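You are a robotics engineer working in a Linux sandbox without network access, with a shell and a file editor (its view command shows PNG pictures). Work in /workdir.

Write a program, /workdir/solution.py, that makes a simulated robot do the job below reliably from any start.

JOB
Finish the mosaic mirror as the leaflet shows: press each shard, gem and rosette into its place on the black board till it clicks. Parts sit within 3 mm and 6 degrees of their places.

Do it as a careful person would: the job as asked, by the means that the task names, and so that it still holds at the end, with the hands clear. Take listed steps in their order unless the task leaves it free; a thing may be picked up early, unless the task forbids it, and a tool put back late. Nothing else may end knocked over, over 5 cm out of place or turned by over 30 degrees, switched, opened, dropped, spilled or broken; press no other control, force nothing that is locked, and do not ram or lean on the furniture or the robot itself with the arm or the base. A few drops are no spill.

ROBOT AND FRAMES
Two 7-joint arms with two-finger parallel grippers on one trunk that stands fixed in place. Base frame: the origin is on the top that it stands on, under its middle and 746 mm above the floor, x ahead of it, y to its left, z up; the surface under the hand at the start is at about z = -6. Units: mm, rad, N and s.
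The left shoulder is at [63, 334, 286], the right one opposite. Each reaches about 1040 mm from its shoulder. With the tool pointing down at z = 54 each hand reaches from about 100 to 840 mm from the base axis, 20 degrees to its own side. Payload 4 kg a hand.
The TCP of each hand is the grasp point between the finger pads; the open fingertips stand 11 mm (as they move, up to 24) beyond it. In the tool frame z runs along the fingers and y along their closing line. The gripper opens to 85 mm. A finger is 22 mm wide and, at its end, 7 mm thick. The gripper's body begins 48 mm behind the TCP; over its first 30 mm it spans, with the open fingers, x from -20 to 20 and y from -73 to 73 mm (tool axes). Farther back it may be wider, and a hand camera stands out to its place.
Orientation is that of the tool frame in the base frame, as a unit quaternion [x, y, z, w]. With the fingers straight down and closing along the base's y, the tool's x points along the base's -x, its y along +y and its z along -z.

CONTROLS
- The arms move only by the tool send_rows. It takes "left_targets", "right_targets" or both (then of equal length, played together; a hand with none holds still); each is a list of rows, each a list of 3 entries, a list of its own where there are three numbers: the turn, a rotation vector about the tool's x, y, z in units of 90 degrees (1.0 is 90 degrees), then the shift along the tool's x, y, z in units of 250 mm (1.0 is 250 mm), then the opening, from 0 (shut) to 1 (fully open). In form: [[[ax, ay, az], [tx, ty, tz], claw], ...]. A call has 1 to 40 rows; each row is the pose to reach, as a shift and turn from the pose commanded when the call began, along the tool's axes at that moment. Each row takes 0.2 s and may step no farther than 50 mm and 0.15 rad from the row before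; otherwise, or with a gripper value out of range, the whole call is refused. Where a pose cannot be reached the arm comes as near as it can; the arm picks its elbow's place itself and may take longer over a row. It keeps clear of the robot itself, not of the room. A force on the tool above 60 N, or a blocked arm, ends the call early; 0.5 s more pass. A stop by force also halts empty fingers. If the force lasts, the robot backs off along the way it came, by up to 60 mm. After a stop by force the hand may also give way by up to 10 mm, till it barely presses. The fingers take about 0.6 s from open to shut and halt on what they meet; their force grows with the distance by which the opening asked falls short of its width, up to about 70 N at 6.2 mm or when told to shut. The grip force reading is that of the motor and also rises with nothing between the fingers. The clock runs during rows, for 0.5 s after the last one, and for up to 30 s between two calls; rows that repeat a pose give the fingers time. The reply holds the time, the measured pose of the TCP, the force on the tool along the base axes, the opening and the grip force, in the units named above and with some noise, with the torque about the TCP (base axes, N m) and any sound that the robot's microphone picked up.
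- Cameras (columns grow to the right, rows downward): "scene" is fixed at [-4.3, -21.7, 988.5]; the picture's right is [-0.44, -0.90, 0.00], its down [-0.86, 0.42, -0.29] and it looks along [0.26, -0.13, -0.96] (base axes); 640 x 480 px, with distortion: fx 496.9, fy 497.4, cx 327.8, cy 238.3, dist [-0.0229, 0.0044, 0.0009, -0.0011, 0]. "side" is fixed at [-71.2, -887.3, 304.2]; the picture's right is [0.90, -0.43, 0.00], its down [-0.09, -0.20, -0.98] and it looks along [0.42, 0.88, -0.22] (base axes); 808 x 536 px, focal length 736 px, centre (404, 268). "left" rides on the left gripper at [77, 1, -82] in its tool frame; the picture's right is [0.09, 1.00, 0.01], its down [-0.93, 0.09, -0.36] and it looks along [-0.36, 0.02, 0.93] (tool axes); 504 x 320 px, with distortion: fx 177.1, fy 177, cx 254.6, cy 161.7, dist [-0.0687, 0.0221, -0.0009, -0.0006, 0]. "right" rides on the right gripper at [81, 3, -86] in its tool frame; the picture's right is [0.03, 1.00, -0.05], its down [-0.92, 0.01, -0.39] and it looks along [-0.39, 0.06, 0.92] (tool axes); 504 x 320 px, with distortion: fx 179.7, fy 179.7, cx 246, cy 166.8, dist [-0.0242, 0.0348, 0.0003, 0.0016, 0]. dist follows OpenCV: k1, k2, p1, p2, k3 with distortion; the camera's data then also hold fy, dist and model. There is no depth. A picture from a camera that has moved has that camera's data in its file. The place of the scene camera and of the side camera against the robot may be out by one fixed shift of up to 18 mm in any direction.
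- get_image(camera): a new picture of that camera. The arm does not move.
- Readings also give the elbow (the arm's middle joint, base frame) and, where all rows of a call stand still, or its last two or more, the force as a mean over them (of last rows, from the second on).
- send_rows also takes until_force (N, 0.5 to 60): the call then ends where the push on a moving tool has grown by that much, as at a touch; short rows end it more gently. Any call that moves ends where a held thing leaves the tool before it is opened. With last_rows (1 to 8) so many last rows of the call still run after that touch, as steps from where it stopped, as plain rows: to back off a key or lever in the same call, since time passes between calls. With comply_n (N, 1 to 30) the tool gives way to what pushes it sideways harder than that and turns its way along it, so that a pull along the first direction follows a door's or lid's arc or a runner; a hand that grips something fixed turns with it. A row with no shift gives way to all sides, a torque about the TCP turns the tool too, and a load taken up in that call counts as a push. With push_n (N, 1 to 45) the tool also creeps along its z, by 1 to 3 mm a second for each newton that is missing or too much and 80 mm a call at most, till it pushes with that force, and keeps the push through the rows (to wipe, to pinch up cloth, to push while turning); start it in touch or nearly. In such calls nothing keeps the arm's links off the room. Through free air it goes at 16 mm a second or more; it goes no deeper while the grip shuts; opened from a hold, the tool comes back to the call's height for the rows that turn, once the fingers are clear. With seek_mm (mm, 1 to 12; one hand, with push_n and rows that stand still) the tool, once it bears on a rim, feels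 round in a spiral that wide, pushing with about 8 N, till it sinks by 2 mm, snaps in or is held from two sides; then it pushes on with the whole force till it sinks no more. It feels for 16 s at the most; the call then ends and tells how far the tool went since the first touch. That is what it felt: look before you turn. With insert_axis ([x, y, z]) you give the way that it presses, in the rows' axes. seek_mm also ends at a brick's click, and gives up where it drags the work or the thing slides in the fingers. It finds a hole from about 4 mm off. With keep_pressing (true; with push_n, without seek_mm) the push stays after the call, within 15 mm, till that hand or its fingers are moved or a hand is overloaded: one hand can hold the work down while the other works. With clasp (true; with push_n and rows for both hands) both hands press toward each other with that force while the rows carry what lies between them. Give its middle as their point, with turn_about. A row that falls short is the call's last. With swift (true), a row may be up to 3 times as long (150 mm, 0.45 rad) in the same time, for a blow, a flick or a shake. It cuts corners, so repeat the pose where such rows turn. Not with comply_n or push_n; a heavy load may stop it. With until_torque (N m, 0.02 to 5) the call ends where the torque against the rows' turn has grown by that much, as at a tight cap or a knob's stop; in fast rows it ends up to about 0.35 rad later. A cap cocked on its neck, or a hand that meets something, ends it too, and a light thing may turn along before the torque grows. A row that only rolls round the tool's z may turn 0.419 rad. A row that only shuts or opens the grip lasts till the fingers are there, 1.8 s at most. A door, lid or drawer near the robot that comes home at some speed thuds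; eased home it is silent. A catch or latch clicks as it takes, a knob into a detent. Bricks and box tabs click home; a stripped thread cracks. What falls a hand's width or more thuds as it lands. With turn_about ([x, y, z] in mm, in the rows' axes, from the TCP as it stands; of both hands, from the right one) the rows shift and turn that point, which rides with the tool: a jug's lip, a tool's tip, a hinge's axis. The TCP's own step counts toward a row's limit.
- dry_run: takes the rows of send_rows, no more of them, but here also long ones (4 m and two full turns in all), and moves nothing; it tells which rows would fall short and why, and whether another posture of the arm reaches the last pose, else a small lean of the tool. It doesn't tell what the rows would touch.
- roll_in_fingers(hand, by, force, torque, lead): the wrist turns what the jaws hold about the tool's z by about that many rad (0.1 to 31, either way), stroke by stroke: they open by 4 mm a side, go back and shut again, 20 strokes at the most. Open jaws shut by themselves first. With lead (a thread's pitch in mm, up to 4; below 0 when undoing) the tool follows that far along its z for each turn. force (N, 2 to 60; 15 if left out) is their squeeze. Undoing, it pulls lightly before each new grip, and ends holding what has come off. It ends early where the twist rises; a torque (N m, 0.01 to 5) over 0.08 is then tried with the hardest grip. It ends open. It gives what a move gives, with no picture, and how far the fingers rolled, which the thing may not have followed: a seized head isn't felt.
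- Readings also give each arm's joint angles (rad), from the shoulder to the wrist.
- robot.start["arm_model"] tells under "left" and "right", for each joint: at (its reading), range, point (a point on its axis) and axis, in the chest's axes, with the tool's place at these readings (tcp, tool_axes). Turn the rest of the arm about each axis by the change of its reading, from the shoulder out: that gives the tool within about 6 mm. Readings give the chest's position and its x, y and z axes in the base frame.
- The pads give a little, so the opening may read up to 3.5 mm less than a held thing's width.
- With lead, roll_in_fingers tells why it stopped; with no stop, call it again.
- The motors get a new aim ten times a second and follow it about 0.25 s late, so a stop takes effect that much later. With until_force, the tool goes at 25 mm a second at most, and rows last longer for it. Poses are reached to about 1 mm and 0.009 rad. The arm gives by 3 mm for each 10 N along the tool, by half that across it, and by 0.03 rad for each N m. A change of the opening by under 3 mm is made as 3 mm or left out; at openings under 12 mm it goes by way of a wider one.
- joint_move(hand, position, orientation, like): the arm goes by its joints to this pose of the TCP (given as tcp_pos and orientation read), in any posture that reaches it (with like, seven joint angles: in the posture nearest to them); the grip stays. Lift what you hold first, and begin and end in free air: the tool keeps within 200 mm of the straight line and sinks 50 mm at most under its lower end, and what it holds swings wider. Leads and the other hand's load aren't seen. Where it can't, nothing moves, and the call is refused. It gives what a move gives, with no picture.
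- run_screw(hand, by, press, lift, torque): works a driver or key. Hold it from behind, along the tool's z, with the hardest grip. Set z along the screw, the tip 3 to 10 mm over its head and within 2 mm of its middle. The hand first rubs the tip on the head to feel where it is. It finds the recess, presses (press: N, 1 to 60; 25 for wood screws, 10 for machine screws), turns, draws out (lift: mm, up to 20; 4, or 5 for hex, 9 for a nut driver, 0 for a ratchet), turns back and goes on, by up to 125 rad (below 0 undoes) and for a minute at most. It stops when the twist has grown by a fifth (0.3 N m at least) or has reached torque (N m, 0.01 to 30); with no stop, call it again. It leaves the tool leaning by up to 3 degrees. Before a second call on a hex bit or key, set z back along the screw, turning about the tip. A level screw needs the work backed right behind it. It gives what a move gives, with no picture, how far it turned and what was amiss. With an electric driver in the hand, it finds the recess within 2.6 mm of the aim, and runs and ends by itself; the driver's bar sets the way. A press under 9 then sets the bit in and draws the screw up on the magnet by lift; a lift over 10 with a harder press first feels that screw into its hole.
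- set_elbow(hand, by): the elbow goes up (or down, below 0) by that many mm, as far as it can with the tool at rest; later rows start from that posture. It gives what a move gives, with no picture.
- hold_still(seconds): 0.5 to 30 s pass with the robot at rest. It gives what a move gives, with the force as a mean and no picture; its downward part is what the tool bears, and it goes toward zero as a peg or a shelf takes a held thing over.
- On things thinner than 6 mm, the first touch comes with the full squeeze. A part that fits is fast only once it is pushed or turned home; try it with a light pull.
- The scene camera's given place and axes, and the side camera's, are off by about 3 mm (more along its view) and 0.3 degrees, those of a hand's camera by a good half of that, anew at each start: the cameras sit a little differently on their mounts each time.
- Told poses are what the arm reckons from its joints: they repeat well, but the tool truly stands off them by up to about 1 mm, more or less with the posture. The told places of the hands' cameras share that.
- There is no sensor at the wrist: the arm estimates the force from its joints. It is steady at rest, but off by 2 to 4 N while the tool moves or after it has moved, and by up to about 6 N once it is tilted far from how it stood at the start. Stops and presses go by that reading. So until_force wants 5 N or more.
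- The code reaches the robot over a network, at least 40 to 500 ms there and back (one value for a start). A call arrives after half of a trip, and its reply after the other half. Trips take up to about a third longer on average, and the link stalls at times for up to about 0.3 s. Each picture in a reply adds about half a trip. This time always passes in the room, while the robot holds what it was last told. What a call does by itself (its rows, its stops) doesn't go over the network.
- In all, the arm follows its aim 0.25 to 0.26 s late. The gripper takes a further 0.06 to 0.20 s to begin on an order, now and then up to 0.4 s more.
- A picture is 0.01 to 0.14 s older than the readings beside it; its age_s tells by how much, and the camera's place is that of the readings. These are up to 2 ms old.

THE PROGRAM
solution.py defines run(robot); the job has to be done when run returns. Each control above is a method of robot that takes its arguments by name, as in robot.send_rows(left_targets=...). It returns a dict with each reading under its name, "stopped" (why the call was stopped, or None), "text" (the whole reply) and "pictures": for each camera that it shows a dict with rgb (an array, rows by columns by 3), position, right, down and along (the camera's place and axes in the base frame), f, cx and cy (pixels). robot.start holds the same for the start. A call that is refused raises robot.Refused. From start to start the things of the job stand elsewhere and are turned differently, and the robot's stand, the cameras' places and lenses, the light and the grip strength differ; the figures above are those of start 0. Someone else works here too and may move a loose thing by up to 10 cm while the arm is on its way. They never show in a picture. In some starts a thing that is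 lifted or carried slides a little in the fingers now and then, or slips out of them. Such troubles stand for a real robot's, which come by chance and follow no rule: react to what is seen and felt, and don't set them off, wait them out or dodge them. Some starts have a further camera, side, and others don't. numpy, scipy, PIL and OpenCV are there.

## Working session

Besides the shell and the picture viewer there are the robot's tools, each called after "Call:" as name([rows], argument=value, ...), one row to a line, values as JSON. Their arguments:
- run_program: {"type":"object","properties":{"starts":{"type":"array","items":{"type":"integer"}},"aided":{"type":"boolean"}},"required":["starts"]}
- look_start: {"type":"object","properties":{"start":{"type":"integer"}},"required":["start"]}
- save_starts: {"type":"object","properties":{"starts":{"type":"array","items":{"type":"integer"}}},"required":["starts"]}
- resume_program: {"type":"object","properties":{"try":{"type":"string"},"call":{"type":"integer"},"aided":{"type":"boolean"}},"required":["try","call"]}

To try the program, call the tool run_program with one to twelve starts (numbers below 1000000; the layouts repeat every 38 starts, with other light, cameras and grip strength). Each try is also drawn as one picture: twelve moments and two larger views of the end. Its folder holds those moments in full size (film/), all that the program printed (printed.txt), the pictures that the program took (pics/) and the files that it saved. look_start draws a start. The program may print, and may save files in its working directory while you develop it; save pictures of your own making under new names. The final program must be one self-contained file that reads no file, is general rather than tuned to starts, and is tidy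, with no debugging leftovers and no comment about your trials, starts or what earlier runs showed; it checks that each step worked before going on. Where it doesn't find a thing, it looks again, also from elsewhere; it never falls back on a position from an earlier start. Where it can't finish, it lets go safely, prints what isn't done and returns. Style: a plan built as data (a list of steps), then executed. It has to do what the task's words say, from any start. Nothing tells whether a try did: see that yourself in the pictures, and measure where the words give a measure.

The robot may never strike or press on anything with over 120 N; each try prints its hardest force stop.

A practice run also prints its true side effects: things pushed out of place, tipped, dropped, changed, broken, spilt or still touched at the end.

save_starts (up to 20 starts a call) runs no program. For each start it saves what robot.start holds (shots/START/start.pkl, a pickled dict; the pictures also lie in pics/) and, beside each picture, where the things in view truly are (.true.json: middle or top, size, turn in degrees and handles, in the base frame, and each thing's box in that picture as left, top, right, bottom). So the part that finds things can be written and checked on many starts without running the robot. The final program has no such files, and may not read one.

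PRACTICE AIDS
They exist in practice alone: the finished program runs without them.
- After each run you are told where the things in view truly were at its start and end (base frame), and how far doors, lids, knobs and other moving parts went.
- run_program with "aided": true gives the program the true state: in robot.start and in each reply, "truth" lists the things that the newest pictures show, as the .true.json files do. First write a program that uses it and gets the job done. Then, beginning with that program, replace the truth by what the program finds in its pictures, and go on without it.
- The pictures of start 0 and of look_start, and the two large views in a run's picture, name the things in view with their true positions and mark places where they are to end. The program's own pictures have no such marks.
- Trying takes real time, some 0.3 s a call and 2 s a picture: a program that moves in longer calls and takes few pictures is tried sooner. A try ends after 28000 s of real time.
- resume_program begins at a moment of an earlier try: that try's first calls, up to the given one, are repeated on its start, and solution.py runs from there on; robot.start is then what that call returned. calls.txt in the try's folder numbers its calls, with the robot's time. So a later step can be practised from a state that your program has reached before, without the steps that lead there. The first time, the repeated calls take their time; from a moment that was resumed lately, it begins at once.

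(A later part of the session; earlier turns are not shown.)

```bash
cd /workdir && cat src/c_parts.py src/d_board.py
```

```text
# ---------------------------------------------------------------- the parts in pictures

SPOKES = heading(np.arange(32) * np.pi / 16)


@dataclass(eq=False)
class Sighting:
    shape: Shape
    pose: np.ndarray
    score: float = 0.0
    pressed: bool = False

    @property
    def middle(self):
        return moved(self.pose, self.shape.middle)

    @property
    def solid(self):
        return placed(self.shape.solid, self.pose)


def outline_in(view, shape, pose):
    return cv2.convexHull(view.project(moved(pose, shape.vertices)).astype(np.float32))[:, 0]


def ring_colour(view, hull, *sizes):
    """The usual colour along larger or smaller copies of an outline."""
    pixels = along_lines(sides(hull), 3.0)[0]
    rings = pixels.mean(0) + np.array(sizes)[:, None, None] * (pixels - pixels.mean(0))
    return np.median(view.colours(rings), (0, 1))


def edge_marks(view, shape, pose, reach, solids=(), creases=True):
    """Where the view shows the edges of a part that is about at this pose."""
    centre = moved(pose, shape.middle)
    if moved(inverse(view.pose), centre)[2] < 30:
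        return Marks()
    zoom = view.pixels_per_mm(centre)
    corners = view.project(moved(pose, shape.vertices)).astype(np.float32)
    spacing = max(2.0, 2.0 / zoom)
    points, directions = along_lines(sides(shape.vertices[cv2.convexHull(corners, returnPoints=False)[:, 0]]), spacing)
    outer = np.ones(len(points), bool)
    lines = shape.creases(moved(inverse(pose), view.eye)) if creases and zoom > 0.8 else []
    if lines:
        more = along_lines(lines, spacing, 1.5)
        points, directions = np.vstack([points, more[0]]), np.vstack([directions, more[1]])
        outer = np.arange(len(points)) < len(outer)
    seen = view.sees(moved(pose, points), solids)
    if not seen.any():
        return Marks()
    points, directions, outer = points[seen], directions[seen] @ pose[:3, :3].T, outer[seen]
    world = moved(pose, points)
    offsets = np.arange(-2 * reach - 2.5, 2 * reach + 2.6, 0.5)
    colours, gradients = view.profiles(world, directions, offsets)
    step, mean = colours[:, :-2] - colours[:, 2:], cv2.blur(colours, (15, 1))[:, 1:-1]
    own = ring_colour(view, cv2.convexHull(corners)[:, 0], 0.25, 0.6)
    if shape.kind == "gem":
        inward = step.sum(-1) > 0
    else:
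        tint = chroma(colours)
        inward = np.sum((tint[:, :-2] - tint[:, 2:]) * (chroma(own) - tint[:, -2:-1]), -1) > 0
    strength = contrast(step, mean) * np.where(inward | ~outer[:, None], 1.0, 0.4)
    found, strength = peak_offsets(strength, offsets[1:-1], reach)
    broadside = length(np.cross(directions, unit(world - view.eye)))
    weights = np.clip((strength - 0.012) / 0.04, 0, 1) * np.where(outer, 1.0, 0.5) * broadside
    return Marks(points, gradients, np.sum(gradients * world, 1) + found, weights)


def fit_part(views, shape, pose, leeway, reaches=(3, 1.5, 1), solids=(), axes=np.eye(4)):
    """Fits a part's pose to its edges. The leeway says how freely it may shift along the axes and turn about them."""
    frame = pose_of(axes[:3, :3], moved(pose, shape.middle))
    stiffness, motion, local = 1 / np.square(leeway), np.zeros(6), inverse(frame) @ pose
    for reach in reaches:
        marks = Marks.joined(edge_marks(view, shape, pose, reach, solids, reach < 2) for view in views)
        for _ in range(3):
            misses, slopes = marks.misses(pose), marks.slopes(pose, frame @ shift(*motion[:3]))
            weights = marks.weights / (1 + (misses / (0.5 * reach)) ** 2)
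            normal = slopes.T @ (slopes * weights[:, None]) + np.diag(stiffness)
            motion -= np.linalg.solve(normal, slopes.T @ (misses * weights) + stiffness * motion)
            pose = frame @ twist(motion) @ local
    return Sighting(shape, pose, outline_score(views, shape, pose, solids))


def outline_score(views, shape, pose, solids=()):
    """From 0 to about 1: how much of the part's outline the views show at this pose."""
    shown, count = 0.0, 0
    for view in views:
        marks = edge_marks(view, shape, pose, 1.2, solids, False)
        misses = marks.misses(pose)
        weighted = marks.gradients * (marks.weights / (1 + misses ** 2))[:, None]
        misses -= marks.gradients @ np.linalg.solve(weighted.T @ marks.gradients + 2 * np.eye(3), weighted.T @ misses)
        shown, count = shown + np.sum(marks.weights * np.exp(-0.5 * (misses / 0.7) ** 2)), count + len(misses)
    return shown / max(0.85 * count, 15)


def petal_angle(views, rosette):
    """The angle from a rosette's x axis to its nearest petal."""
    marks = Marks.joined(edge_marks(view, rosette.shape, rosette.pose, 1.2) for view in views)
    outward = np.sum(marks.gradients @ rosette.pose[:3, :2] * unit(marks.points[:, :2]), 1)
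    bulges = -marks.weights * outward * np.clip(marks.misses(rosette.pose), -1.2, 1.2)
    return np.angle(np.sum(bulges * np.exp(1j * PETALS * np.arctan2(marks.points[:, 1], marks.points[:, 0])))) / PETALS


def colour_miss(kind, view, hull):
    """How unlike this kind of part the colour inside an outline is: about 1 where it can hardly be."""
    colour = ring_colour(view, hull, 0.25, 0.6)
    tint = chroma(colour / view.camera.grey)
    strength = length(tint)
    if kind == "gem":
        lighter = (colour.min() + 5) / (ring_colour(view, hull, 1.4).min() + 5)
        return (strength / 0.11) ** 2 + (max(1.45 - lighter, 0) / 0.3) ** 2
    hue = wrapped(np.arctan2(tint[1], tint[0]) - np.radians(HUES[kind]))
    pale, deep = (0.08, 0.2) if kind == "pink" else (0.15, 1.0)
    return (hue / 0.85) ** 2 + (max(pale - strength, 0) / (0.75 * pale)) ** 2 + (max(strength - deep, 0) / 0.15) ** 2


def blobs(view, z, solids):
    """The outlines of patches that stand out by their colour, and could be parts at about this height."""
    rgb = cv2.GaussianBlur(view.rgb, (0, 0), 0.7) / view.camera.grey.astype(np.float32)
    tint, light = chroma(rgb), rgb.mean(-1) / np.median(rgb)
    channels = [(np.log(rgb.min(-1) + 10), 0.1), (np.log(rgb.max(-1) + 10), 0.12)]
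    for direction in heading(np.radians([0, 35, 70, 130, 190, 240, 300])).astype(np.float32):
        channels += [(tint @ direction, 0.04), (tint @ direction * light, 0.07)]
    found = {}
    for channel, step in channels:
        for level in np.arange(np.percentile(channel[::4, ::4], 15), channel.max(), step):
            for contour in cv2.findContours((channel > level).astype(np.uint8), cv2.RETR_LIST, cv2.CHAIN_APPROX_SIMPLE)[0]:
                area = -cv2.contourArea(contour, oriented=True)
                if area > 35 and area > 0.8 * cv2.contourArea(hull := cv2.convexHull(contour)):
                    found[tuple(np.array(cv2.boundingRect(hull)) // 2)] = hull[:, 0].astype(float), area
    rated = []
    for hull, area in found.values():
        place = view.on_level((hull.min(0) + hull.max(0)) / 2, z)[0]
        if (250 < area / view.pixels_per_mm(place) ** 2 < 6500 and -50 < place[0] < 760 and abs(place[1]) < 760
                and view.sees(place[None], solids, margin=-6)[0]):
            pixels, directions = along_lines(sides(hull), 2.0)
            inside, outside = view.colours(pixels + np.array([-1.0, 2.0])[:, None, None] * directions[:, ::-1] * (1, -1))
            rated.append((np.percentile(contrast(inside - outside, (inside + outside) / 2), [15, 40]).mean(), hull, place))
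    kept = []
    for rating, hull, place in sorted(rated, key=lambda entry: -entry[0]):
        extent = (hull @ SPOKES.T).max(0)
        if rating > 0.04 and all(np.abs(extent - other).max() > 2 + 4 * view.pixels_per_mm(place) for _, other in kept):
            kept.append((hull, extent))
    return [hull for hull, _ in kept]


def matches(view, hull, shape, rest):
    """The poses, turned about the vertical from a rest pose, whose outlines are like the hull, with their misses."""
    extent = (hull @ SPOKES.T).max(0) + 0.5
    middle = moved(rest, shape.middle)
    place = view.on_level(extent @ SPOKES / 16, middle[2])[0]
    upright = tilt_of(rest) < 0.01
    yaws = np.arange(0, 2 * np.pi / (len(shape.symmetries) if upright else 1) - 0.01, np.pi / 30)
    poses = np.array([shift(*place) @ turn(z=yaw) @ shift(*-middle) @ rest for yaw in yaws])
    corners = view.project(shape.vertices @ poses[:, :3, :3].transpose(0, 2, 1) + poses[:, None, :3, 3])
    misses = extent - (corners @ SPOKES.T).max(1)
    slides = misses @ SPOKES / 16
    misses = np.sqrt(np.mean((misses - slides @ SPOKES.T) ** 2, 1)) / (view.pixels_per_mm(place) + 0.3)
    best = np.flatnonzero((misses <= np.roll(misses, 1)) & (misses <= np.roll(misses, -1)) & (misses < 2.4))
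    return [(misses[k], shift(*view.on_level(view.project(place) + slides[k], place[2])[0] - place) @ poses[k]) for k in best]


def fit_held(view, shape, expected, tool):
    """Finds a part between the pads. The more freely it must have slid there, the better its edges have to show it."""
    frame = pose_of(level_axes(tool)[:3, :3], moved(expected, shape.middle))

    def tried(x, z, pitch, give, doubt):
        start = frame @ shift(x, 0, z) @ turn(y=pitch) @ inverse(frame) @ expected
        pose = fit_part([view], shape, start, (give[0], 0.3, give[1], 1e-4, give[2], 0.003), (3, 2, 1.5), axes=frame).pose
        outline, marks = (edge_marks(view, shape, pose, 1.5, creases=creases) for creases in (False, True))
        outer = np.arange(len(marks.values)) < len(outline.values)
        shown = marks.weights * np.where(outer, 1, 2) * np.exp(-0.5 * (marks.misses(pose) / 0.9) ** 2)
        endwise = np.abs(unit(marks.gradients @ frame[:3, :2])[:, 0]) > 0.4
        ahead = moved(inverse(frame) @ expected, marks.points)[:, 0] > 0
        groups = [outer & endwise & ahead, outer & endwise & ~ahead, outer & ~endwise] + [~outer] * (not shape.pin)
        slide = untwist(inverse(frame) @ pose @ inverse(expected) @ frame)
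        doubt += 0.004 * length(slide[:3]) + 0.02 * max(slide[2], 0) + 0.2 * abs(slide[4])
        return Sighting(shape, pose, np.mean([shown[group].sum() / max(group.sum(), 3) for group in groups]) - doubt)

    options = [tried(0, 0, 0, (0.2, 0.03, 1e-4), 0.0)]
    options += [tried(0, z, 0, (0.2, 2, 1e-4), 0.03) for z in (-2, -5, -8)]
    options += [tried(x, 0, 0, (2, 0.03, 1e-4), 0.06) for x in range(-18, 19, 4)]
    if not shape.pin:
        options += [tried(x, z, pitch, (2, 1, 0.01), 0.14)
                    for x, z, pitch in itertools.product((-6, 0, 6), (-5, 0), (-0.4, -0.2, 0, 0.2, 0.4))]
    return max(options, key=lambda option: option.score)


# ---------------------------------------------------------------- the board

RIM_OUTLINES = [polygon(RING_APOTHEM, 8)] + [grown(np.array(GEM), RIM_GAP)[::-1, ::-1] + (x, 0) for x in (-GEM_X, GEM_X)]


class Board:
    """The board's pose and size, and the parts that sit in it, as (shape, seat) pairs."""
    HOLES = at_height(rectangle(2 * HOLE_X, 2 * HOLE_Y), 0)
    RIMS = along_lines([line for outline in RIM_OUTLINES for line in sides(outline)], 5.0, 3.0)
    DIVIDERS = along_lines([sides(grown(np.array(cell), RIM_GAP))[1] for cell in SHARDS.values()], 5.0, 7.0)

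    def __init__(self, pose, scale, seated=()):
        self.pose, self.scale, self.seated = pose, scale, list(seated)

    @property
    def sized(self):
        return self.pose @ np.diag([self.scale] * 3 + [1])

    @property
    def table(self):
        return self.pose[2, 3] - BOARD_SIZE[2] * self.scale

    @property
    def row(self):
        """The frame on the table under the board whose y runs along the row of trays."""
        return shift(*self.pose[:2, 3], self.table) @ turn(z=wrapped(4 * yaw_of(self.pose)) / 4)

    def mosaic(self):
        return [placed(shape.solid, self.pose @ seat) for shape, seat in self.seated]

    def solids(self):
        layers = [(rectangle(*BOARD_SIZE[:2]), 0), (polygon(MIRROR_APOTHEM, 8), MIRROR_HEIGHT)]
        layers += [(grown(outline, 1), RIM_HEIGHT) for outline in RIM_OUTLINES]
        layers.append((rectangle(36, 30) + (0, BOARD_SIZE[1] / 2 + 9), 0))
        return [placed(prism(outline * self.scale, -50, z * self.scale), self.pose) for outline, z in layers] + self.mosaic()

    @classmethod
    def search(cls, view):
        """The board that best explains the thin bright lines on a dark ground in this view."""
        grid, z = Plan2D((60, -520), (640, 520), 2.0), 12.0
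        colours, seen = grid.picture(view, z)
        light = np.log(colours[..., :2].mean(-1) + 10)
        ground = cv2.morphologyEx(light, cv2.MORPH_OPEN, np.ones((5, 5), np.uint8))
        dark = np.clip((np.median(ground[seen]) - ground) / 0.3, 0, 1)
        lines = cv2.GaussianBlur((np.minimum(light - ground, 0.4) * dark * seen).astype(np.float32), (0, 0), 1.2)
        lines -= cv2.GaussianBlur(lines, (0, 0), 4)
        points = np.vstack([cls.RIMS[0], cls.DIVIDERS[0]])[::2]
        options = []
        for scale, yaw in itertools.product(np.arange(0.86, 1.08, 0.03), np.radians(np.arange(0, 360, 4))):
            sums = grid.sums(lines, scale * points @ turn(z=yaw)[:2, :2].T)
            options.append((sums.max(), *grid.points.reshape(-1, 2)[sums.argmax()], yaw, scale))
        _, x, y, yaw, scale = max(options)
        return cls(shift(x, y, z - 2) @ turn(z=yaw), scale)

    def rim_marks(self, view, rims, reach, solids=()):
        points, directions = at_height(rims[0], RIM_HEIGHT * 0.6), at_height(rims[1], 0)
        seen = view.sees(moved(self.sized, points), solids, margin=3.0, border=6)
        if not seen.any():
            return Marks()
        points, world = points[seen], moved(self.sized, points[seen])
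        offsets = np.arange(-2 * reach - 7, 2 * reach + 7.1, 0.5)
        colours, gradients = view.profiles(world, directions[seen] @ self.pose[:3, :3].T, offsets)
        warm = 0.3 * colours[..., 0] + 0.7 * colours[..., 1]
        gold = (warm - colours[..., 2]) / (warm + colours[..., 2] + 12)
        gold = np.tanh(cv2.morphologyEx(gold, cv2.MORPH_TOPHAT, np.ones((1, 21), np.uint8)) / 0.25)
        found, strength = peak_offsets(cv2.GaussianBlur(gold, (17, 1), 2.6), offsets, reach)
        weights = np.clip((strength - 0.12) / 0.2, 0, 1)
        return Marks(points, gradients, np.sum(gradients * world, 1) + found, weights)

    def hole_marks(self, view, reach, solids=()):
        spokes = at_height(heading(np.arange(12) * np.pi / 6), 0)
        points = (self.HOLES[:, None] + HOLE_RADIUS * spokes).reshape(-1, 3)
        directions = np.tile(np.cross(spokes, (0, 0, 1)), (4, 1)) @ self.pose[:3, :3].T
        seen = view.sees(moved(self.sized, points), solids, margin=2.0).reshape(4, -1).all(1).repeat(12)
        if not seen.any():
            return Marks()
        points, world = points[seen], moved(self.sized, points[seen])
        offsets = np.arange(-2 * reach - 2, 2 * reach + 2.1, 0.5)
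        colours, gradients = view.profiles(world, directions[seen], offsets)
        light = colours.mean(-1)
        rise = (light[:, 2:] - light[:, :-2]) / (np.median(light[:, -4:], 1)[:, None] + 5)
        found, strength = peak_offsets(rise, offsets[1:-1], reach)
        return Marks(points, gradients, np.sum(gradients * world, 1) + found, 3 * np.clip((strength - 0.08) / 0.1, 0, 1))

    def marks(self, view, reach, solids=()):
        """Sightings of the gold rims, the holes and the seated parts."""
        mosaic = self.mosaic()
        found = [self.rim_marks(view, rims, reach, [*solids, *mosaic]) for rims in (self.RIMS, self.DIVIDERS)]
        found.append(self.hole_marks(view, reach, [*solids, *mosaic]))
        for k, (shape, seat) in enumerate(self.seated):
            edges = edge_marks(view, shape, self.pose @ seat, reach, [*solids, *mosaic[:k], *mosaic[k + 1:]], False)
            found.append(replace(edges, points=moved(seat, edges.points) / self.scale, weights=0.15 * edges.weights))
        return Marks.joined(found)

    def agreement(self, views, solids=()):
        """The share of the marks that the views show where this board has them."""
        marks = Marks.joined(self.marks(view, 2.5, solids) for view in views)
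        return np.sum((marks.weights > 0.1) & (np.abs(marks.misses(self.sized)) < 1.8)) / max(len(marks.values), 30)

    def fitted(self, views, reaches, solids=(), leeway=(30, 30, 10, 0.2, 0.05), cameras=()):
        """The board after a fit to the views, within a leeway in x, y, z, yaw and size.

        The mounts of the given cameras are corrected in the same fit.
        """
        board, total = self, np.zeros(5)
        stiffness = 1 / np.concatenate([leeway, *[camera.leeway for camera in cameras]]) ** 2
        for reach in reaches:
            sightings = [(view, view.pose, board.marks(view, reach, solids)) for view in views]
            for _ in range(4):
                normal = np.diag(stiffness)
                pull = -stiffness * np.concatenate([total, *[camera.mount for camera in cameras]])
                for view, then, marks in sightings:
                    back = then @ inverse(view.pose)
                    seen = back @ board.sized
                    misses, slopes = marks.misses(seen), np.zeros((len(marks.values), len(pull)))
                    slopes[:, :4] = marks.slopes(seen, back @ board.pose)[:, [0, 1, 2, 5]]
                    slopes[:, 4] = np.sum(marks.gradients * (marks.points @ board.pose[:3, :3].T), 1)
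                    for k, camera in enumerate(cameras):
                        if camera is view.camera:
                            slopes[:, 5 + 6 * k:11 + 6 * k] = -marks.slopes(seen, then)
                    weights = marks.weights / (1 + (misses / (0.4 * reach)) ** 2)
                    normal += slopes.T @ (slopes * weights[:, None])
                    pull -= slopes.T @ (misses * weights)
                step = np.linalg.solve(normal, pull)
                total += step[:5]
                board = Board(board.pose @ shift(*step[:3]) @ turn(z=step[3]), board.scale + step[4], self.seated)
                for k, camera in enumerate(cameras):
                    camera.mount += step[5 + 6 * k:11 + 6 * k]
        return board

    def right_way_round(self, views):
        """This board or its half turn, whichever the views agree with."""
        options = [self, Board(self.pose @ turn(z=np.pi), self.scale, self.seated)]
        return max(options, key=lambda board: board.agreement(views))

    def slid(self, views, solids=(), reaches=(5, 3, 2, 1.5)):
        """The board after a fit in which it only slides on the table."""
        return self.fitted(views, reaches, solids, (5, 5, 1e-3, 0.02, 1e-6))
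```

```bash
cd /workdir && cat src/e_room.py src/f_arm.py
```

```text
# ---------------------------------------------------------------- the things around the board

TUB_HEIGHT, CLOTH_HEIGHT = 98.0, 130.0
LEAFLET_WIDTH, LEAFLET_LEAN = 420.0, np.radians(62)


def stepped(image, cells, axis):
    return np.roll(image, -cells, axis)


def edginess(colours, _, axis):
    colours = cv2.blur(colours, (1, 7) if axis else (7, 1))
    return np.tanh(contrast(stepped(colours, 1, axis) - stepped(colours, -1, axis), colours) / 0.08)


def ridginess(colours, _, axis):
    light = np.log(cv2.blur(colours.mean(-1), (1, 7) if axis else (7, 1)) + 10)
    return np.tanh(np.maximum(light - np.maximum(stepped(light, 4, axis), stepped(light, -4, axis)), 0) / 0.1)


def paper_edge(colours, seen, axis):
    blue = np.log(cv2.blur(colours[..., 2], (3, 3)) + 10)
    paper = np.clip((blue - np.percentile(blue[seen], 35) - 0.1) / 0.35, 0, 1)
    return np.tanh(np.maximum(stepped(blue, 2, axis) - stepped(blue, -2, axis), 0) / 0.25) * stepped(paper, 3, axis)


def find_moved_board(views, board, solids):
    """The board, found by its outline around where it was."""
    grid = Plan2D((-340, -340), (340, 340), 2.0, board.pose)
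    _, pose = grid.best_place(views, sides(rectangle(*BOARD_SIZE[:2]) * board.scale), edginess, [0.0],
                              np.radians(np.arange(-60, 60, 1.5)), (-140, -140), (140, 140))
    return Board(pose, board.scale, board.seated).slid(views, solids)


def find_trays(views, board):
    """The poses of the trays' tops."""
    trays = []
    for side in (1, -1):
        grid = Plan2D((-340, -300), (400, 300), 2.0, board.row @ shift(y=side * 330))
        lines = sides(rectangle(*TRAY_SIZE[:2]) * board.scale)
        score, pose = grid.best_place(views, lines, edginess, [TRAY_SIZE[2] * board.scale],
                                      np.radians(np.arange(-25, 25.1, 1)), (-180, -145), (240, 145))
        trays += [pose] * bool(score > 0.4)
    return trays


def find_tubs(views, board):
    """Solids over the laundry tubs, from the rims' corners that are nearest to the board."""
    solids = []
    for mirror in (np.eye(4), np.diag([1, -1, 1, 1])):
        grid = Plan2D((-240, 280), (460, 740), 2.0, board.row @ mirror)
        score, pose = grid.best_place(views, [((15, 0), (240, 0)), ((0, 15), (0, 160))], ridginess, (78, 84, 90, 96),
                                      np.radians(np.arange(-6, 6.1, 1.5)), (-220, 300), (210, 570))
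        pose[2, 3] = board.table
        if score > 0.25:
            solids += [placed(box((-7, -7, -50), (320, 240, TUB_HEIGHT)), pose),
                       placed(box((30, 25, -50), (300, 240, CLOTH_HEIGHT)), pose)]
    return solids


def find_leaflet(views, board):
    """A solid over the leaflet's stand, from the lower edge of the paper."""
    half = LEAFLET_WIDTH / 2
    grid = Plan2D((60, -460), (440, 460), 2.0, board.row)
    _, pose = grid.best_place(views, [((0, -half), (0, half))], paper_edge, [1.0], np.radians(np.arange(-20, 20.1, 1)),
                              (100, -220), (380, 220))
    slope = (-np.sin(LEAFLET_LEAN), 0, np.cos(LEAFLET_LEAN), -3)
    return placed(np.vstack([slope, box((-50, -half - 12, -50), (300, half + 12, 275))]), pose)


@dataclass
class Bench:
    """What is known about the work: the board, the trays, what stands around them, and the parts."""
    POST = [prism(polygon(52, 8), -50, 140), box((0, -36, 80), (80, 36, 135)), box((-250, -40, 0), (35, 40, 1200))]
    board: Board
    shapes: dict = field(default_factory=dict)
    trays: list = field(default_factory=list)
    fixtures: list = field(default_factory=list)
    loose: list = field(default_factory=list)

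    def with_part(self, old, new):
        return replace(self, loose=[new if part is old else part for part in self.loose])

    def survey(self, views):
        """Finds the trays, the tubs and the leaflet. The trays tell how each camera shows grey."""
        self.shapes = self.shapes or {kind: Shape(kind, self.board.scale) for kind in [*HUES, "gem"]}
        self.trays = find_trays(views, self.board)
        self.fixtures = find_tubs(views, self.board) + [find_leaflet(views, self.board)]
        patch = at_height(np.mgrid[-100:101:20, -80:81:20].reshape(2, -1).T, 0)
        points = np.vstack([moved(tray, patch) for tray in self.trays or [self.board.pose]])
        for camera in {view.camera for view in views}:
            colours = np.vstack([view.colours(view.project(points)[None])[0][view.sees(points, self.fixtures)]
                                 for view in views if view.camera is camera])
            if len(colours) > 30:
                camera.grey = np.median((colours + 1) / (colours.mean(1, keepdims=True) + 1), 0)

    def supports(self):
        """The solids that parts may lie on."""
        tray = prism(rectangle(*TRAY_SIZE[:2]) * self.board.scale, -50, 0)
        table = np.array([(0, 0, 1, -self.board.table)])
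        return [table] + [placed(tray, pose) for pose in self.trays] + self.board.solids()

    def solids(self, without=None):
        return self.supports() + [part.solid for part in self.loose if part is not without] + self.fixtures + self.POST

    def level(self, points):
        """The height of the supports under these points."""
        return np.max([np.where(gap_to(solid[:-2], points) <= 0, -solid[-1, 3], self.board.table)
                       for solid in self.supports()[1:]], 0)

    def wanted(self):
        """The shapes of all parts that are not yet in the board."""
        return [shape for shape in self.shapes.values()
                for _ in range(len(shape.seats) - sum(done is shape for done, _ in self.board.seated))]

    def settled(self, shape, pose, nudge):
        """How a part that is about at this pose would come to rest, with its weight nudged to one side."""
        in_hole = shape.pin and tilt_of(pose) < 0.3
        for _ in range(3):
            points = moved(pose, shape.rings[0] if in_hole else shape.skin)
            centre = moved(pose, shape.middle)
            x, y = (points[:, :2] - centre[:2] - nudge).T
            floor = self.level(np.tile(centre, (len(points), 1)) if in_hole else points)
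            drop, *lean = linprog([1, 0, 0], np.column_stack([-np.ones(len(x)), -y, x]), points[:, 2] - floor,
                                  bounds=[(None, None), (-0.3, 0.3), (-0.3, 0.3)]).x
            pose = shift(*centre) @ shift(z=drop) @ turn(*lean) @ shift(*-centre) @ pose
            if length(lean) < 0.02:
                break
        return pose

    def views_of(self, views, shape, pose, share=0.6):
        return [view for view in views if view.sees(moved(pose, shape.skin), self.fixtures).mean() > share]

    def refit(self, views, shape, pose, reaches=(4, 2.5)):
        """Fits a loose part to the views, in each of the ways in which it could rest there."""
        views = sorted(self.views_of(views, shape, pose), key=lambda view: length(view.eye - pose[:3, 3]))[:4]
        if not views:
            return Sighting(shape, pose)

        def fit(start, give, reaches=(2.5, 1.5, 1)):
            return fit_part(views, shape, start, (20, 20, 12 * give, give, give, 0.05 if shape.pin else 0.5), reaches)

        rough = fit(pose, 0.01, reaches).pose
        levels = self.level(moved(rough, shape.skin))
        uneven = np.ptp(levels) > 2
        rests = [shift(*rough[:2, 3], levels.max()) @ turn(z=yaw_of(rough))]
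        options = [fit(rests[0], 1e-4)]
        for nudge in 7 * SPOKES[::4] if uneven else [np.zeros(2)]:
            rest = self.settled(shape, rough, nudge)
            if not any(shape.alike(rest, other, 5, 0.08) for other in rests):
                rests.append(rest)
                rest = self.settled(shape, fit(rest, 0.002).pose, nudge) if uneven else rest
                options.append(fit(rest, 0.01 if tilt_of(rest) > 0.02 else 1e-4))
                options[-1].score -= 0.04 * (tilt_of(rest) > 0.02)
        if 0.3 < max(option.score for option in options) < 0.65:
            options.append(fit(fit(rough, 0.1, reaches).pose, 0.1))
            options[-1].score -= 0.2
        best = max(options, key=lambda option: option.score)
        best.score -= 0.3 * np.median([colour_miss(shape.kind, view, outline_in(view, shape, best.pose)) for view in views])
        return best

    def inspect(self, views, part):
        """Fits a part to close views, also turned by quarters, and tells whether it is still there."""
        shape, best = part.shape, self.refit(views, part.shape, part.pose, (7, 4, 2.5))
        if shape.pin:
            best.pose = best.pose @ turn(z=petal_angle(views, best))
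        elif shape.radius < 36:
            turns = [shift(*shape.middle) @ turn(z=k * np.pi / 2) @ shift(*-shape.middle) for k in (1, 2, 3)]
            best = max([best] + [self.refit(views, shape, best.pose @ quarter) for quarter in turns
                                 if not shape.alike(quarter, np.eye(4), 1, 0.1)], key=lambda option: option.score)
        if best.score > 0.45:
            part.pose, part.score = best.pose, best.score
        return best.score > 0.45

    def guesses(self, views, shapes):
        """Shapes and poses that may explain the blobs in the views: a few for each place."""
        found = []
        for view in views:
            for hull in blobs(view, self.board.table + 16, self.fixtures):
                place = view.on_level(hull.mean(0), self.board.table + 18)[0]
                if any(gap_to(solid, place) < 0 for solid in self.board.mosaic()):
                    continue
                for shape in shapes:
                    unlike = colour_miss(shape.kind, view, hull)
                    if unlike < 1.2:
                        found += [(miss + unlike, shape, pose)
                                  for miss, pose in matches(view, hull, shape, shift(z=self.level(place)))]
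        kept = []
        for _, shape, pose in sorted(found, key=lambda entry: entry[0]):
            near = [(other, at) for other, at in kept if length(at[:2, 3] - pose[:2, 3]) < 18]
            if len(near) < 6 and not any(other is shape and shape.alike(at, pose, 5, 0.3) for other, at in near):
                kept.append((shape, pose))
        return kept

    def locate(self, views):
        """Finds the loose parts anew. Those that were known and are out of these views are kept."""
        wanted = self.wanted()
        sightings = [self.refit(views, part.shape, part.pose) if self.views_of(views, part.shape, part.pose, 0.9)
                     else Sighting(part.shape, part.pose, min(part.score, 0.55)) for part in self.loose]
        sightings += [self.refit(views, shape, pose) for shape, pose in self.guesses(views, set(wanted))]
        places = []
        for sighting in sorted(sightings, key=lambda s: -s.score):
            if sighting.score > 0.4:
                place = next((place for place in places if gap_to(sighting.solid, place[0].middle) < 6), None)
                places.append([sighting]) if place is None else place.append(sighting)
        table = [[next((s for s in place if s.shape is shape), None) for shape in wanted] for place in places]
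        scores = np.reshape([[s.score - 0.35 if s else 0 for s in row] for row in table], (len(places), len(wanted)))
        self.loose = [table[i][j] for i, j in zip(*linear_sum_assignment(scores, maximize=True)) if table[i][j]]


# ---------------------------------------------------------------- the arms

DOWN = turn(y=np.pi)
WRIST = (0.0, 0.0, -309.5)
NEAREST_WRIST, FARTHEST_WRIST, MOST_LEAN = 252.0, 718.0, 0.95
PARK_BEARING, HARDEST_PUSH = 0.7, 52.0


class Setback(Exception):
    """A step did not work out; it may be tried again."""


def between(start, end, step=45.0):
    """Poses from just after the start to the end, near enough together to be rows."""
    motion = untwist(inverse(start) @ end)
    count = int(max(1, np.ceil(length(motion[:3]) / step), np.ceil(length(motion[3:]) / 0.14)))
    return [start @ twist(motion * k / count) for k in range(1, count + 1)]


def through(poses, step=45.0):
    return [pose for a, b in zip(poses, poses[1:]) for pose in between(a, b, step)]


def surface_points(low, high, spacing):
    axes = [np.linspace(a, b, int(np.ceil((b - a) / spacing)) + 1) for a, b in zip(low, high)]
    points = np.array(list(itertools.product(*axes)))
    return points[np.sum(np.isclose(points, low) | np.isclose(points, high), 1) >= 2]


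class Arm:
    """One arm with its gripper and its camera. It adds the clicks and pops that it hears to a list of sounds."""

    def __init__(self, robot, side, sounds):
        self.robot, self.side, self.sounds = robot, side, sounds
        start, model = robot.start, robot.start["arm_model"][side]
        chest = pose_of(np.transpose(start["chest axes"]), start["chest position"])
        self.rest, self.limits = np.array(model["at"]), np.transpose(model["range"])
        self.pivots, self.axes = moved(chest, model["point"]), np.array(model["axis"]) @ chest[:3, :3].T
        self.rest_tool = chest @ pose_of(np.transpose(model["tool_axes"]), model["tcp"])
        self.shoulder = np.array([*self.pivots[0, :2], self.pivots[1, 2]])
        self.outward = np.sign(self.shoulder[1])
        self.read(start)
        self.aim, self.opening = self.tool, FULL_OPENING
        self.camera = Camera((3, 3, 3, 0.004, 0.004, 0.004))
        self.bracket = inverse(self.tool) @ View(start["pictures"][side], self.camera).told
        self.hulls, self.parked = {}, False
        self.column = placed(prism(polygon(52, 12), -50, 335), shift(*self.shoulder[:2]))

    def read(self, reply):
        value = lambda name: np.array(reply[f"{self.side}_{name}"], float)
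        self.tool = pose_of(Rotation.from_quat(value("orientation")).as_matrix(), value("tcp_pos"))
        self.joints, self.force, self.width = value("joint angles"), value("contact_force"), float(value("grip_width"))

    @property
    def clicked(self):
        return bool(self.sounds) and self.sounds[-1] != "pop"

    # -- kinematics

    def forward(self, joints):
        """The tool's pose, and the joints' places and axes."""
        chain, pivots, axes = np.eye(4), np.zeros((7, 3)), np.zeros((7, 3))
        for k, angle in enumerate(joints - self.rest):
            pivots[k], axes[k] = moved(chain, self.pivots[k]), chain[:3, :3] @ self.axes[k]
            step = turn(*self.axes[k] * angle)
            step[:3, 3] = self.pivots[k] - step[:3, :3] @ self.pivots[k]
            chain = chain @ step
        return chain @ self.rest_tool, pivots, axes

    def joints_along(self, joints, poses):
        """The joint angles after following these poses with the least motion, or None if the arm can't."""
        low, high = self.limits[0] + 0.02, self.limits[1] - 0.02
        for pose in poses:
            before = joints
            for _ in range(8):
                tool, pivots, axes = self.forward(joints)
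                spin = cv2.Rodrigues(pose[:3, :3] @ tool[:3, :3].T)[0][:, 0]
                miss = np.concatenate([(pose[:3, 3] - tool[:3, 3]) / 300, spin])
                if length(miss) < 0.004:
                    break
                slopes = np.hstack([np.cross(axes, tool[:3, 3] - pivots) / 300, axes])
                joints = np.clip(joints + slopes @ np.linalg.solve(slopes.T @ slopes + 1e-4 * np.eye(6), miss), low, high)
            else:
                return None
            if np.abs(joints - before).max() > 0.6:
                return None
        return joints

    def strain(self, tools):
        """How awkward these poses are: 0 for an easy one, infinite for one out of range."""
        wrists = tools[..., :3, :3] @ WRIST + tools[..., :3, 3] - self.shoulder
        reach, lean = length(wrists), np.arccos(np.clip(-tools[..., 2, 2], -1, 1))
        spin = wrapped(np.arctan2(tools[..., 0, 1], -tools[..., 1, 1]) - np.arctan2(wrists[..., 1], wrists[..., 0]))
        strain = 2 * lean + 0.1 * np.abs(spin) + np.maximum(np.abs(spin) - 2.2, 0) * 3
        strain += np.maximum(285 - reach, 0) / 30 + np.maximum(reach - 660, 0) / 40
        return np.where((reach > NEAREST_WRIST) & (reach < FARTHEST_WRIST) & (lean < MOST_LEAN + 0.05), strain, np.inf)

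    def stance(self, tool):
        """A pose as the arm sees it: the wrist's bearing and distance, and the tool's height, lean and spin."""
        wrist = moved(tool, WRIST) - self.shoulder
        bearing = np.arctan2(wrist[1], wrist[0])
        upright = turn(z=-bearing) @ tool @ turn(x=np.pi)
        lean = unit(np.cross((0, 0, 1), upright[:3, 2])) * tilt_of(upright)
        return np.array([bearing, length(wrist[:2]), tool[2, 3], lean[0], lean[1], yaw_of(turn(*-lean) @ upright)])

    def from_stance(self, stance):
        bearing, distance, height, lean_x, lean_y, spin = stance
        wrist = shift(*self.shoulder) @ turn(z=bearing) @ shift(distance)
        tool = wrist @ turn(lean_x, lean_y) @ turn(z=spin) @ turn(x=np.pi) @ shift(z=-WRIST[2])
        return shift(z=height - tool[2, 3]) @ tool

    def above(self, point, height, spin):
        """The upright pose at this height over a point, or as near to that as is easy for the arm."""
        away = point[:2] - self.shoulder[:2]
        rise = height - WRIST[2] - self.shoulder[2]
        distance = np.clip(length(away), 270 if height < 150 else 215, np.sqrt(690 ** 2 - rise ** 2))
        return self.from_stance([np.arctan2(away[1], away[0]), distance, height, 0, 0, spin])

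    def sweeps(self, start, end):
        """Ways to swing round the shoulder from one pose to another: one for each sense of the tool's spin."""
        a, b = self.stance(start), self.stance(end)
        for extra in (0, -2 * np.pi * np.sign(b[5] - a[5])):
            change = b - a + (0, 0, 0, 0, 0, extra)
            if abs(change[5]) > 6.0:
                continue
            fine = [self.from_stance(a + change * k / 8) for k in range(9)]
            steps = np.array([untwist(inverse(p) @ q) for p, q in zip(fine, fine[1:])])
            count = int(8 * max(length(steps[:, :3]).max() / 44, length(steps[:, 3:]).max() / 0.135)) + 1
            yield [self.from_stance(a + change * k / count) for k in range(1, count + 1)]

    def hull(self, opening):
        """Points on the hand, in the tool's frame: those of the fingertips, and those of all that is behind them."""
        opening = round(opening)
        if opening not in self.hulls:
            boxes = gripper_boxes(opening)
            tips = np.vstack([surface_points(*corners, 5.5) for corners in boxes[:4]])
            rest = [surface_points(*corners, 22) for corners in boxes[4:-1]]
            rest.append(moved(self.bracket, surface_points((-14, -14, -27), (14, 14, 2), 30)))
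            rest.append(surface_points((30, -46, -185), (80, 46, -145), 48))
            rest += [at_height(polygon(40 if z > -150 else 46, 10), z) for z in range(-75, -360, -40)]
            self.hulls[opening] = tips, np.vstack(rest)
        return self.hulls[opening]

    def clearance(self, tools, opening, solids, load=np.zeros((0, 3))):
        """For each of these poses, the least room between the solids and the hand with its load."""
        tips, rest = self.hull(opening)
        points = np.vstack([load, tips, rest])
        spare = np.where(np.arange(len(points)) < len(points) - len(rest), 0.0, 4.0)
        tools = np.reshape(tools, (-1, 4, 4))
        world = (points @ tools[:, :3, :3].transpose(0, 2, 1) + tools[:, None, :3, 3]).astype(np.float32)
        return np.min(gap_to_any(solids, world) - spare, axis=1)

    def routes(self, start, joints, goal, solids, opening, load=np.zeros((0, 3))):
        """Free ways from one pose to another, the lowest first, each with the joint angles at its end."""
        ends = self.clearance([start, goal], opening, solids, load).min(initial=4.0)
        low = min(start[2, 3], goal[2, 3])
        for height in low + np.array([0, 15, 35, 70, 130, 220]):
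            first, last = (shift(z=max(height - pose[2, 3], 0)) @ pose for pose in (start, goal))
            for sweep in self.sweeps(first, last):
                poses = through([start, first, first, *sweep, last, goal])
                fine = np.array(through([start, *poses], 16))
                from_ends = np.minimum(length(fine[:, :3, 3] - start[:3, 3]), length(fine[:, :3, 3] - goal[:3, 3]))
                if np.all(self.clearance(fine, opening, solids, load) > np.minimum(ends - 1 + from_ends / 25, 7)):
                    after = self.joints_along(joints, poses)
                    if after is not None:
                        yield poses, after

    def travel(self, goal, solids, opening=None, load=np.zeros((0, 3))):
        widest = max(self.width, opening or 0)
        for poses, _ in itertools.islice(self.routes(self.aim, self.joints, goal, solids, widest, load), 6):
            if self.can_follow(poses):
                return self.follow(poses, opening)
        raise Setback(f"the {self.side} arm finds no way")

    def solids(self):
        """Boxes round the arm's links and hand, as it stands."""
        _, pivots, _ = self.forward(self.joints)
        ends = [(*self.shoulder[:2], -20), self.shoulder, pivots[3], moved(self.tool, WRIST)]
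        solids = [placed(box((-46, -75, -356), (100, 75, 25)), self.tool)]
        for a, b in zip(np.array(ends), ends[1:]):
            z = unit(b - a)
            x = unit(np.cross(z, (0.6, 0.8, 0.01)))
            solids.append(placed(prism(polygon(48, 12), -30, length(b - a) + 45), pose_of(np.array([x, np.cross(z, x), z]).T, a)))
        return solids

    # -- motion

    def rows(self, poses, opening):
        """Rows for the poses. Each rotation vector carries on from the one before, also past half a turn."""
        rows, last = [], np.zeros(3)
        for pose in poses:
            motion = untwist(inverse(self.aim) @ pose)
            last = min((motion[3:] + k * 2 * np.pi * unit(motion[3:]) for k in (0, -1)), key=lambda v: length(v - last))
            rows.append([(last / (np.pi / 2)).tolist(), (motion[:3] / 250).tolist(), float(np.clip(opening / FULL_OPENING, 0, 1))])
        return {f"{self.side}_targets": rows}

    def can_follow(self, *legs):
        """Asks the robot whether it reaches all the poses of these legs, one after the other."""
        some = [leg[k] for leg in legs for k in np.unique(np.linspace(len(leg) - 1, 0, 40 // len(legs)).round().astype(int))]
        try:
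            return "every row is in reach" in self.robot.dry_run(**self.rows(some, self.opening))["text"]
        except self.robot.Refused:
            return False

    def play(self, poses, opening=None, pushing=False, **options):
        """Sends one call of rows and gives back why it stopped early, if it did.

        Rows count from the commanded pose, the aim. That is where the tool is, unless it pushes on something.
        """
        self.opening, self.parked = self.opening if opening is None else opening, False
        reply = self.robot.send_rows(**self.rows(poses, self.opening), **options)
        self.read(reply)
        self.sounds += re.findall("snap|click|pop", str(reply.get("heard")))
        trouble = reply["stopped"] or ("out of reach" if "out of reach" in reply["text"] else None)
        self.aim = poses[-1] if pushing and not trouble else self.tool
        return trouble

    def follow(self, poses, opening=None, rest=1, pushing=False):
        poses = poses + poses[-1:] * rest
        for first in range(0, len(poses), 40):
            trouble = self.play(poses[first:first + 40], opening, pushing)
            if trouble:
                raise Setback(f"the {self.side} arm did not get there: {trouble}")

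    def go(self, pose, opening=None, step=20.0, rest=1):
        self.follow(between(self.aim, pose, step), opening, rest)

    def feel(self, pose, force, opening=None):
        """Moves slowly toward a pose and tells whether it met something on the way."""
        trouble = self.play(between(self.aim, pose, 4.0), opening, until_force=force)
        if trouble == "out of reach":
            raise Setback(f"the {self.side} arm cannot reach")
        return trouble is not None

    def seek(self, width):
        """Feels round for the hole that the held part's pin has just missed."""
        self.play([self.aim] * 2, push_n=12, seek_mm=width, insert_axis=(-self.aim[2, :3]).tolist())

    def press(self, idle):
        """Pushes straight down, harder and harder, till something clicks, then eases off. Idle is the reading in free air."""
        for _ in range(10):
            push = self.force - idle
            if self.clicked or push[2] > HARDEST_PUSH - 2:
                break
            deeper = shift(*np.clip(push[:2] / 8, -1.5, 1.5), -min((HARDEST_PUSH - push[2]) / 3.5 + 0.5, 10))
            if self.play(between(self.aim, deeper @ self.aim, 3.0) + [deeper @ self.aim], pushing=True):
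                break
        self.go(self.tool, step=8.0)

    def park(self, solids):
        """Goes up and out of the other arm's and the scene camera's way, with the elbow straight over the shoulder."""
        if not self.parked:
            pose = self.from_stance([self.outward * PARK_BEARING, 262, 450, 0, 0, 0])
            self.travel(pose, solids, FULL_OPENING)
            if abs(wrapped(self.joints[2])) > 0.25:
                like = [-PARK_BEARING, -0.12, 0, self.joints[3], 0, self.joints[5], 0]
                self.read(self.robot.joint_move(hand=self.side, position=pose[:3, 3].tolist(), like=like,
                                                orientation=Rotation.from_matrix(pose[:3, :3]).as_quat().tolist()))
            self.parked = True

    def grip(self, opening):
        self.follow([self.aim], opening, rest=0)

    def look(self):
        picture = self.robot.get_image(camera=self.side)["pictures"][self.side]
        return View(picture, self.camera, [placed(box(*b), self.tool) for b in gripper_boxes(min(self.width, FULL_OPENING))])
```

```bash
cd /workdir && cat src/g_plan.py
```

```text
# ---------------------------------------------------------------- choosing how to move a part

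CARRY_HEIGHT = 42.0
RELEASE_GAP = 3.5
DETOUR_COST = 5.0


@dataclass(order=True)
class Move:
    """A way to bring a part to a goal pose. The action is "fit", "press", "lay" or "drag"."""
    cost: float
    action: str = field(compare=False)
    arm: Arm = field(compare=False)
    part: Sighting = field(compare=False)
    grip: np.ndarray = field(compare=False)
    goal: np.ndarray = field(compare=False)
    opening: float = field(compare=False, default=0.0)

    @property
    def pick(self):
        return self.part.pose @ self.grip

    @property
    def place(self):
        return self.goal @ self.grip

    @property
    def load(self):
        return moved(inverse(self.grip), self.part.shape.skin)


def grips(shape):
    """Poses of the tool in the part's frame at which the pads hold its sides, and what each costs."""
    pad = np.array([(x, 0, tip_depth(shape.width) - z) for x in np.linspace(-11, 11, 12) for z in range(30)])
    if shape.pin:
        yaws, slides, heights = np.arange(PETALS) * 2 * np.pi / PETALS, [0.0], [3.0]
    else:
        flats = [shape.outline[side * shape.outline[:, 1] > shape.width / 2 - 1, 0] for side in (1, -1)]
        ends = max(map(min, flats)) + 6, min(map(max, flats)) - 6
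        yaws, slides = (0, np.pi), np.unique(np.clip(shape.middle[0] + np.arange(-21, 22, 7), *ends))
        heights = [3.0, (RIM_HEIGHT if shape.kind == "gem" else MIRROR_HEIGHT) * shape.scale + 1.7]
    poses, costs = [], []
    for yaw, lean, slide, height in itertools.product(yaws, np.linspace(-MOST_LEAN, MOST_LEAN, 11), slides, heights):
        tool = turn(z=yaw) @ DOWN @ turn(y=lean)
        tool[2, 3] = height - moved(tool, pad)[:, 2].min()
        points = moved(tool, pad)
        tool[:2, 3] = (slide, 0) - points[points[:, 2] < shape.wall, :2].mean(0)
        poses.append(tool)
        costs.append(abs(slide - shape.middle[0]) / 10 + height / 10 + 4 * lean ** 2)
    return np.array(poses), np.array(costs)


class Planner:
    def __init__(self, bench, arms):
        self.bench, self.arms = bench, arms

    def obstacles(self, without=None):
        return self.bench.solids(without) + [arm.column for arm in self.arms]

    def hover(self, tool, load):
        """The pose, drawn back between the fingers' planes, at which the load clears all parts."""
        up = (0, 0, 1) - tool[2, 1] * tool[:3, 1]
        rise = max(self.bench.board.table + CARRY_HEIGHT - moved(tool, load)[:, 2].min(), 24)
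        return shift(*up * rise / up[2]) @ tool

    def pick_opening(self, move):
        """The opening with which the fingers get down beside the part, and a cost for how tight it is there."""
        solids, width = self.obstacles(move.part), move.part.shape.width
        way = between(self.hover(move.pick, move.load), move.pick, 8.0)
        if move.arm.clearance(move.pick, width, solids)[0] > 1.0:
            for gap, cost in ((7.0, 0.0), (4.5, 1.0), (2.5, 3.0)):
                room = move.arm.clearance(way, width + 2 * gap, solids).min()
                if room > 1.8:
                    return width + 2 * gap, cost + max(4 - room, 0) / 2
        return None, np.inf

    def free_spots(self, part, seat):
        """Level places with room all round for the part, handy for an arm that reaches its seat, with their costs."""
        bench, radius = self.bench, part.shape.radius
        points = at_height(np.mgrid[110:540:20, -460:461:20].reshape(2, -1).T, 0)
        points[:, 2] = bench.level(points)
        around = at_height(np.vstack([SPOKES[::2] * k for k in (0.3, 0.65, 1.0)]), 0)
        level = np.abs(bench.level(points[:, None] + (radius + 4) * around) - points[:, 2:]).max(1) < 0.5
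        room = gap_to_any(self.obstacles(part), points[:, None] + max(radius + 5, 42) * around + (0, 0, 6)).min(1)
        points = points[level & (room > 2) & (gap_to(bench.board.solids()[0], points) > 10)]
        wrists = np.vstack([points, seat[:3, 3]])[:, :2]
        unease = np.array([np.maximum(np.abs(length(wrists - arm.shoulder[:2]) - 480) - 180, 0) / 20 for arm in self.arms])
        costs = np.min(unease[:, :-1] + 3 * unease[:, -1:], 0) + length(points - seat[:3, 3]) / 300
        spots = []
        for k in np.argsort(costs):
            if len(spots) < 5 and all(length(points[k] - other) > 70 for _, other in spots):
                spots.append((costs[k] - costs.min(), points[k]))
        return spots

    def carries(self, part, goals):
        """The ways to carry a part to one of the goals, given as (cost, action, pose), the cheapest first."""
        poses, costs = grips(part.shape)
        places = np.array([pose for _, _, pose in goals])[:, None] @ poses
        lean = np.arccos(-poses[:, 2, 2].clip(-1, 1))
        extra = np.array([cost + 12 * lean ** 2 * (action == "fit") for cost, action, _ in goals])
        table = np.array([costs + extra + arm.strain(part.pose @ poses) + arm.strain(places) for arm in self.arms])
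        solids, picks, waiting = self.obstacles(part), {}, []
        for a, g, k in zip(*np.unravel_index(np.argsort(table, None)[:np.isfinite(table).sum()], table.shape)):
            while waiting and waiting[0].cost <= table[a, g, k]:
                yield heapq.heappop(waiting)
            move = Move(table[a, g, k], goals[g][1], self.arms[a], part, poses[k], goals[g][2])
            if (a, k) not in picks:
                picks[a, k] = self.pick_opening(move)
            opening, cost = picks[a, k]
            if opening and all(move.arm.clearance(move.place, part.shape.width + 2 * gap, solids)[0] > 1.0
                               for gap in (0, RELEASE_GAP)):
                heapq.heappush(waiting, replace(move, cost=move.cost + cost, opening=opening))
        yield from sorted(waiting)

    def touches(self, part, action, goal):
        """The ways to rest the shut fingertips on a part's middle and go with it to a goal, the cheapest first."""
        facing = part.solid[part.solid[:, 2] > 0.1]
        top = part.middle + (0, 0, np.min(-(facing[:, :3] @ part.middle + facing[:, 3]) / facing[:, 2]))
        moves, solids = [], self.obstacles(part)
        for arm, yaw, lean in itertools.product(self.arms, np.arange(12) * np.pi / 6, (0, 0.3, 0.55, 0.8)):
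            tool = shift(*top) @ turn(z=yaw) @ DOWN @ turn(y=lean) @ shift(11.0 * (lean > 0), 0, -tip_depth(0))
            move = Move(0.0, action, arm, part, inverse(part.pose) @ tool, goal)
            moves.append(replace(move, cost=arm.strain(move.pick) + arm.strain(move.place)))
        return (move for move in sorted(moves)
                if move.cost < np.inf and move.arm.clearance([move.pick, move.place], 0, solids).min() > 1.0)

    def drags(self, part, detour):
        """The ways to drag a part that the fingers can't get round to where they can."""
        poses, costs = grips(part.shape)
        solids, skin, goals = self.obstacles(part), moved(part.pose, part.shape.skin), []
        for distance, direction in itertools.product((20, 40, 65, 95), SPOKES[::2]):
            way = skin + at_height(np.linspace(0, distance, 8)[:, None, None] * direction, 2.0)
            gaps, there = gap_to_any(solids, way).min(1), replace(part, pose=shift(*distance * direction) @ part.pose)
            if gaps.min() < min(gaps[0], 1.0) - 0.5 or there.middle[0] < 60:
                continue
            sunk = abs(self.bench.settled(part.shape, there.pose, 6 * direction)[2, 3] - there.pose[2, 3])
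            after = Planner(self.bench.with_part(part, there), self.arms)
            table = np.array([costs + arm.strain(there.pose @ poses) for arm in self.arms])
            ease = min(table[a, k] + after.pick_opening(Move(0.0, "lay", self.arms[a], there, poses[k], there.pose))[1]
                       for a, k in zip(*np.unravel_index(np.argsort(table, None)[:6], table.shape)))
            goals.append((ease + distance / 40 + sunk / 4, there.pose))
        yield from sorted(replace(move, cost=detour + cost + move.cost / 2)
                          for cost, goal in sorted(goals, key=lambda entry: entry[0])[:8] if cost < np.inf
                          for move in itertools.islice(self.touches(part, "drag", goal), 4))

    def moves(self, parts, seat, detours):
        """The ways to bring one of these parts nearer to the seat, the best first. What lies in the way goes first.

        Each detour that was taken before makes another one dearer.
        """
        for part in parts:
            if not part.pressed and part.shape.alike(part.pose, shift(z=2.5) @ seat, 4.0, 0.1):
                yield from self.touches(part, "press", part.pose)
        cell = placed(parts[0].shape.solid, seat)
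        in_the_way = [part for part in self.bench.loose if gap_to(cell[:-2], moved(part.pose, part.shape.skin)).min() < 3]
        detour, dearer = DETOUR_COST * (1 + detours), []
        for part in sorted(in_the_way or parts, key=lambda part: length(part.middle - seat[:3, 3])):
            goals = [(0.0, "fit", seat @ symmetry) for symmetry in part.shape.symmetries if part in parts]
            if not (goals and part.shape.pin):
                goals += [(detour + cost, "lay", shift(*spot) @ shift(z=part.shape.pin) @ turn(z=k * np.pi / 4))
                          for cost, spot in self.free_spots(part, seat) for k in range(8)]
            carries = itertools.islice(self.carries(part, goals), 40)
            for move in carries:
                if move.cost > detour:
                    dearer.append(itertools.chain([move], carries))
                    break
                yield move
            if not (part.shape.pin and tilt_of(part.pose) < 0.3):
                dearer.append(self.drags(part, detour))
        yield from heapq.merge(*dearer)

    def legs(self, move):
        """The whole way of a move, from where the arm stands, or None if there is none."""
        arm = move.arm
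        over_part, over_goal = self.hover(move.pick, move.load), self.hover(move.place, move.load)
        for there, joints in itertools.islice(arm.routes(arm.aim, arm.joints, over_part, self.obstacles(), move.opening), 1):
            down = between(over_part, move.pick)
            if move.action in ("drag", "press"):
                return [there, down + between(move.pick, move.place)]
            for across, _ in arm.routes(over_part, joints, over_goal, self.obstacles(move.part), move.opening, move.load):
                return [there + down, across + between(over_goal, move.place)]
        return None
```

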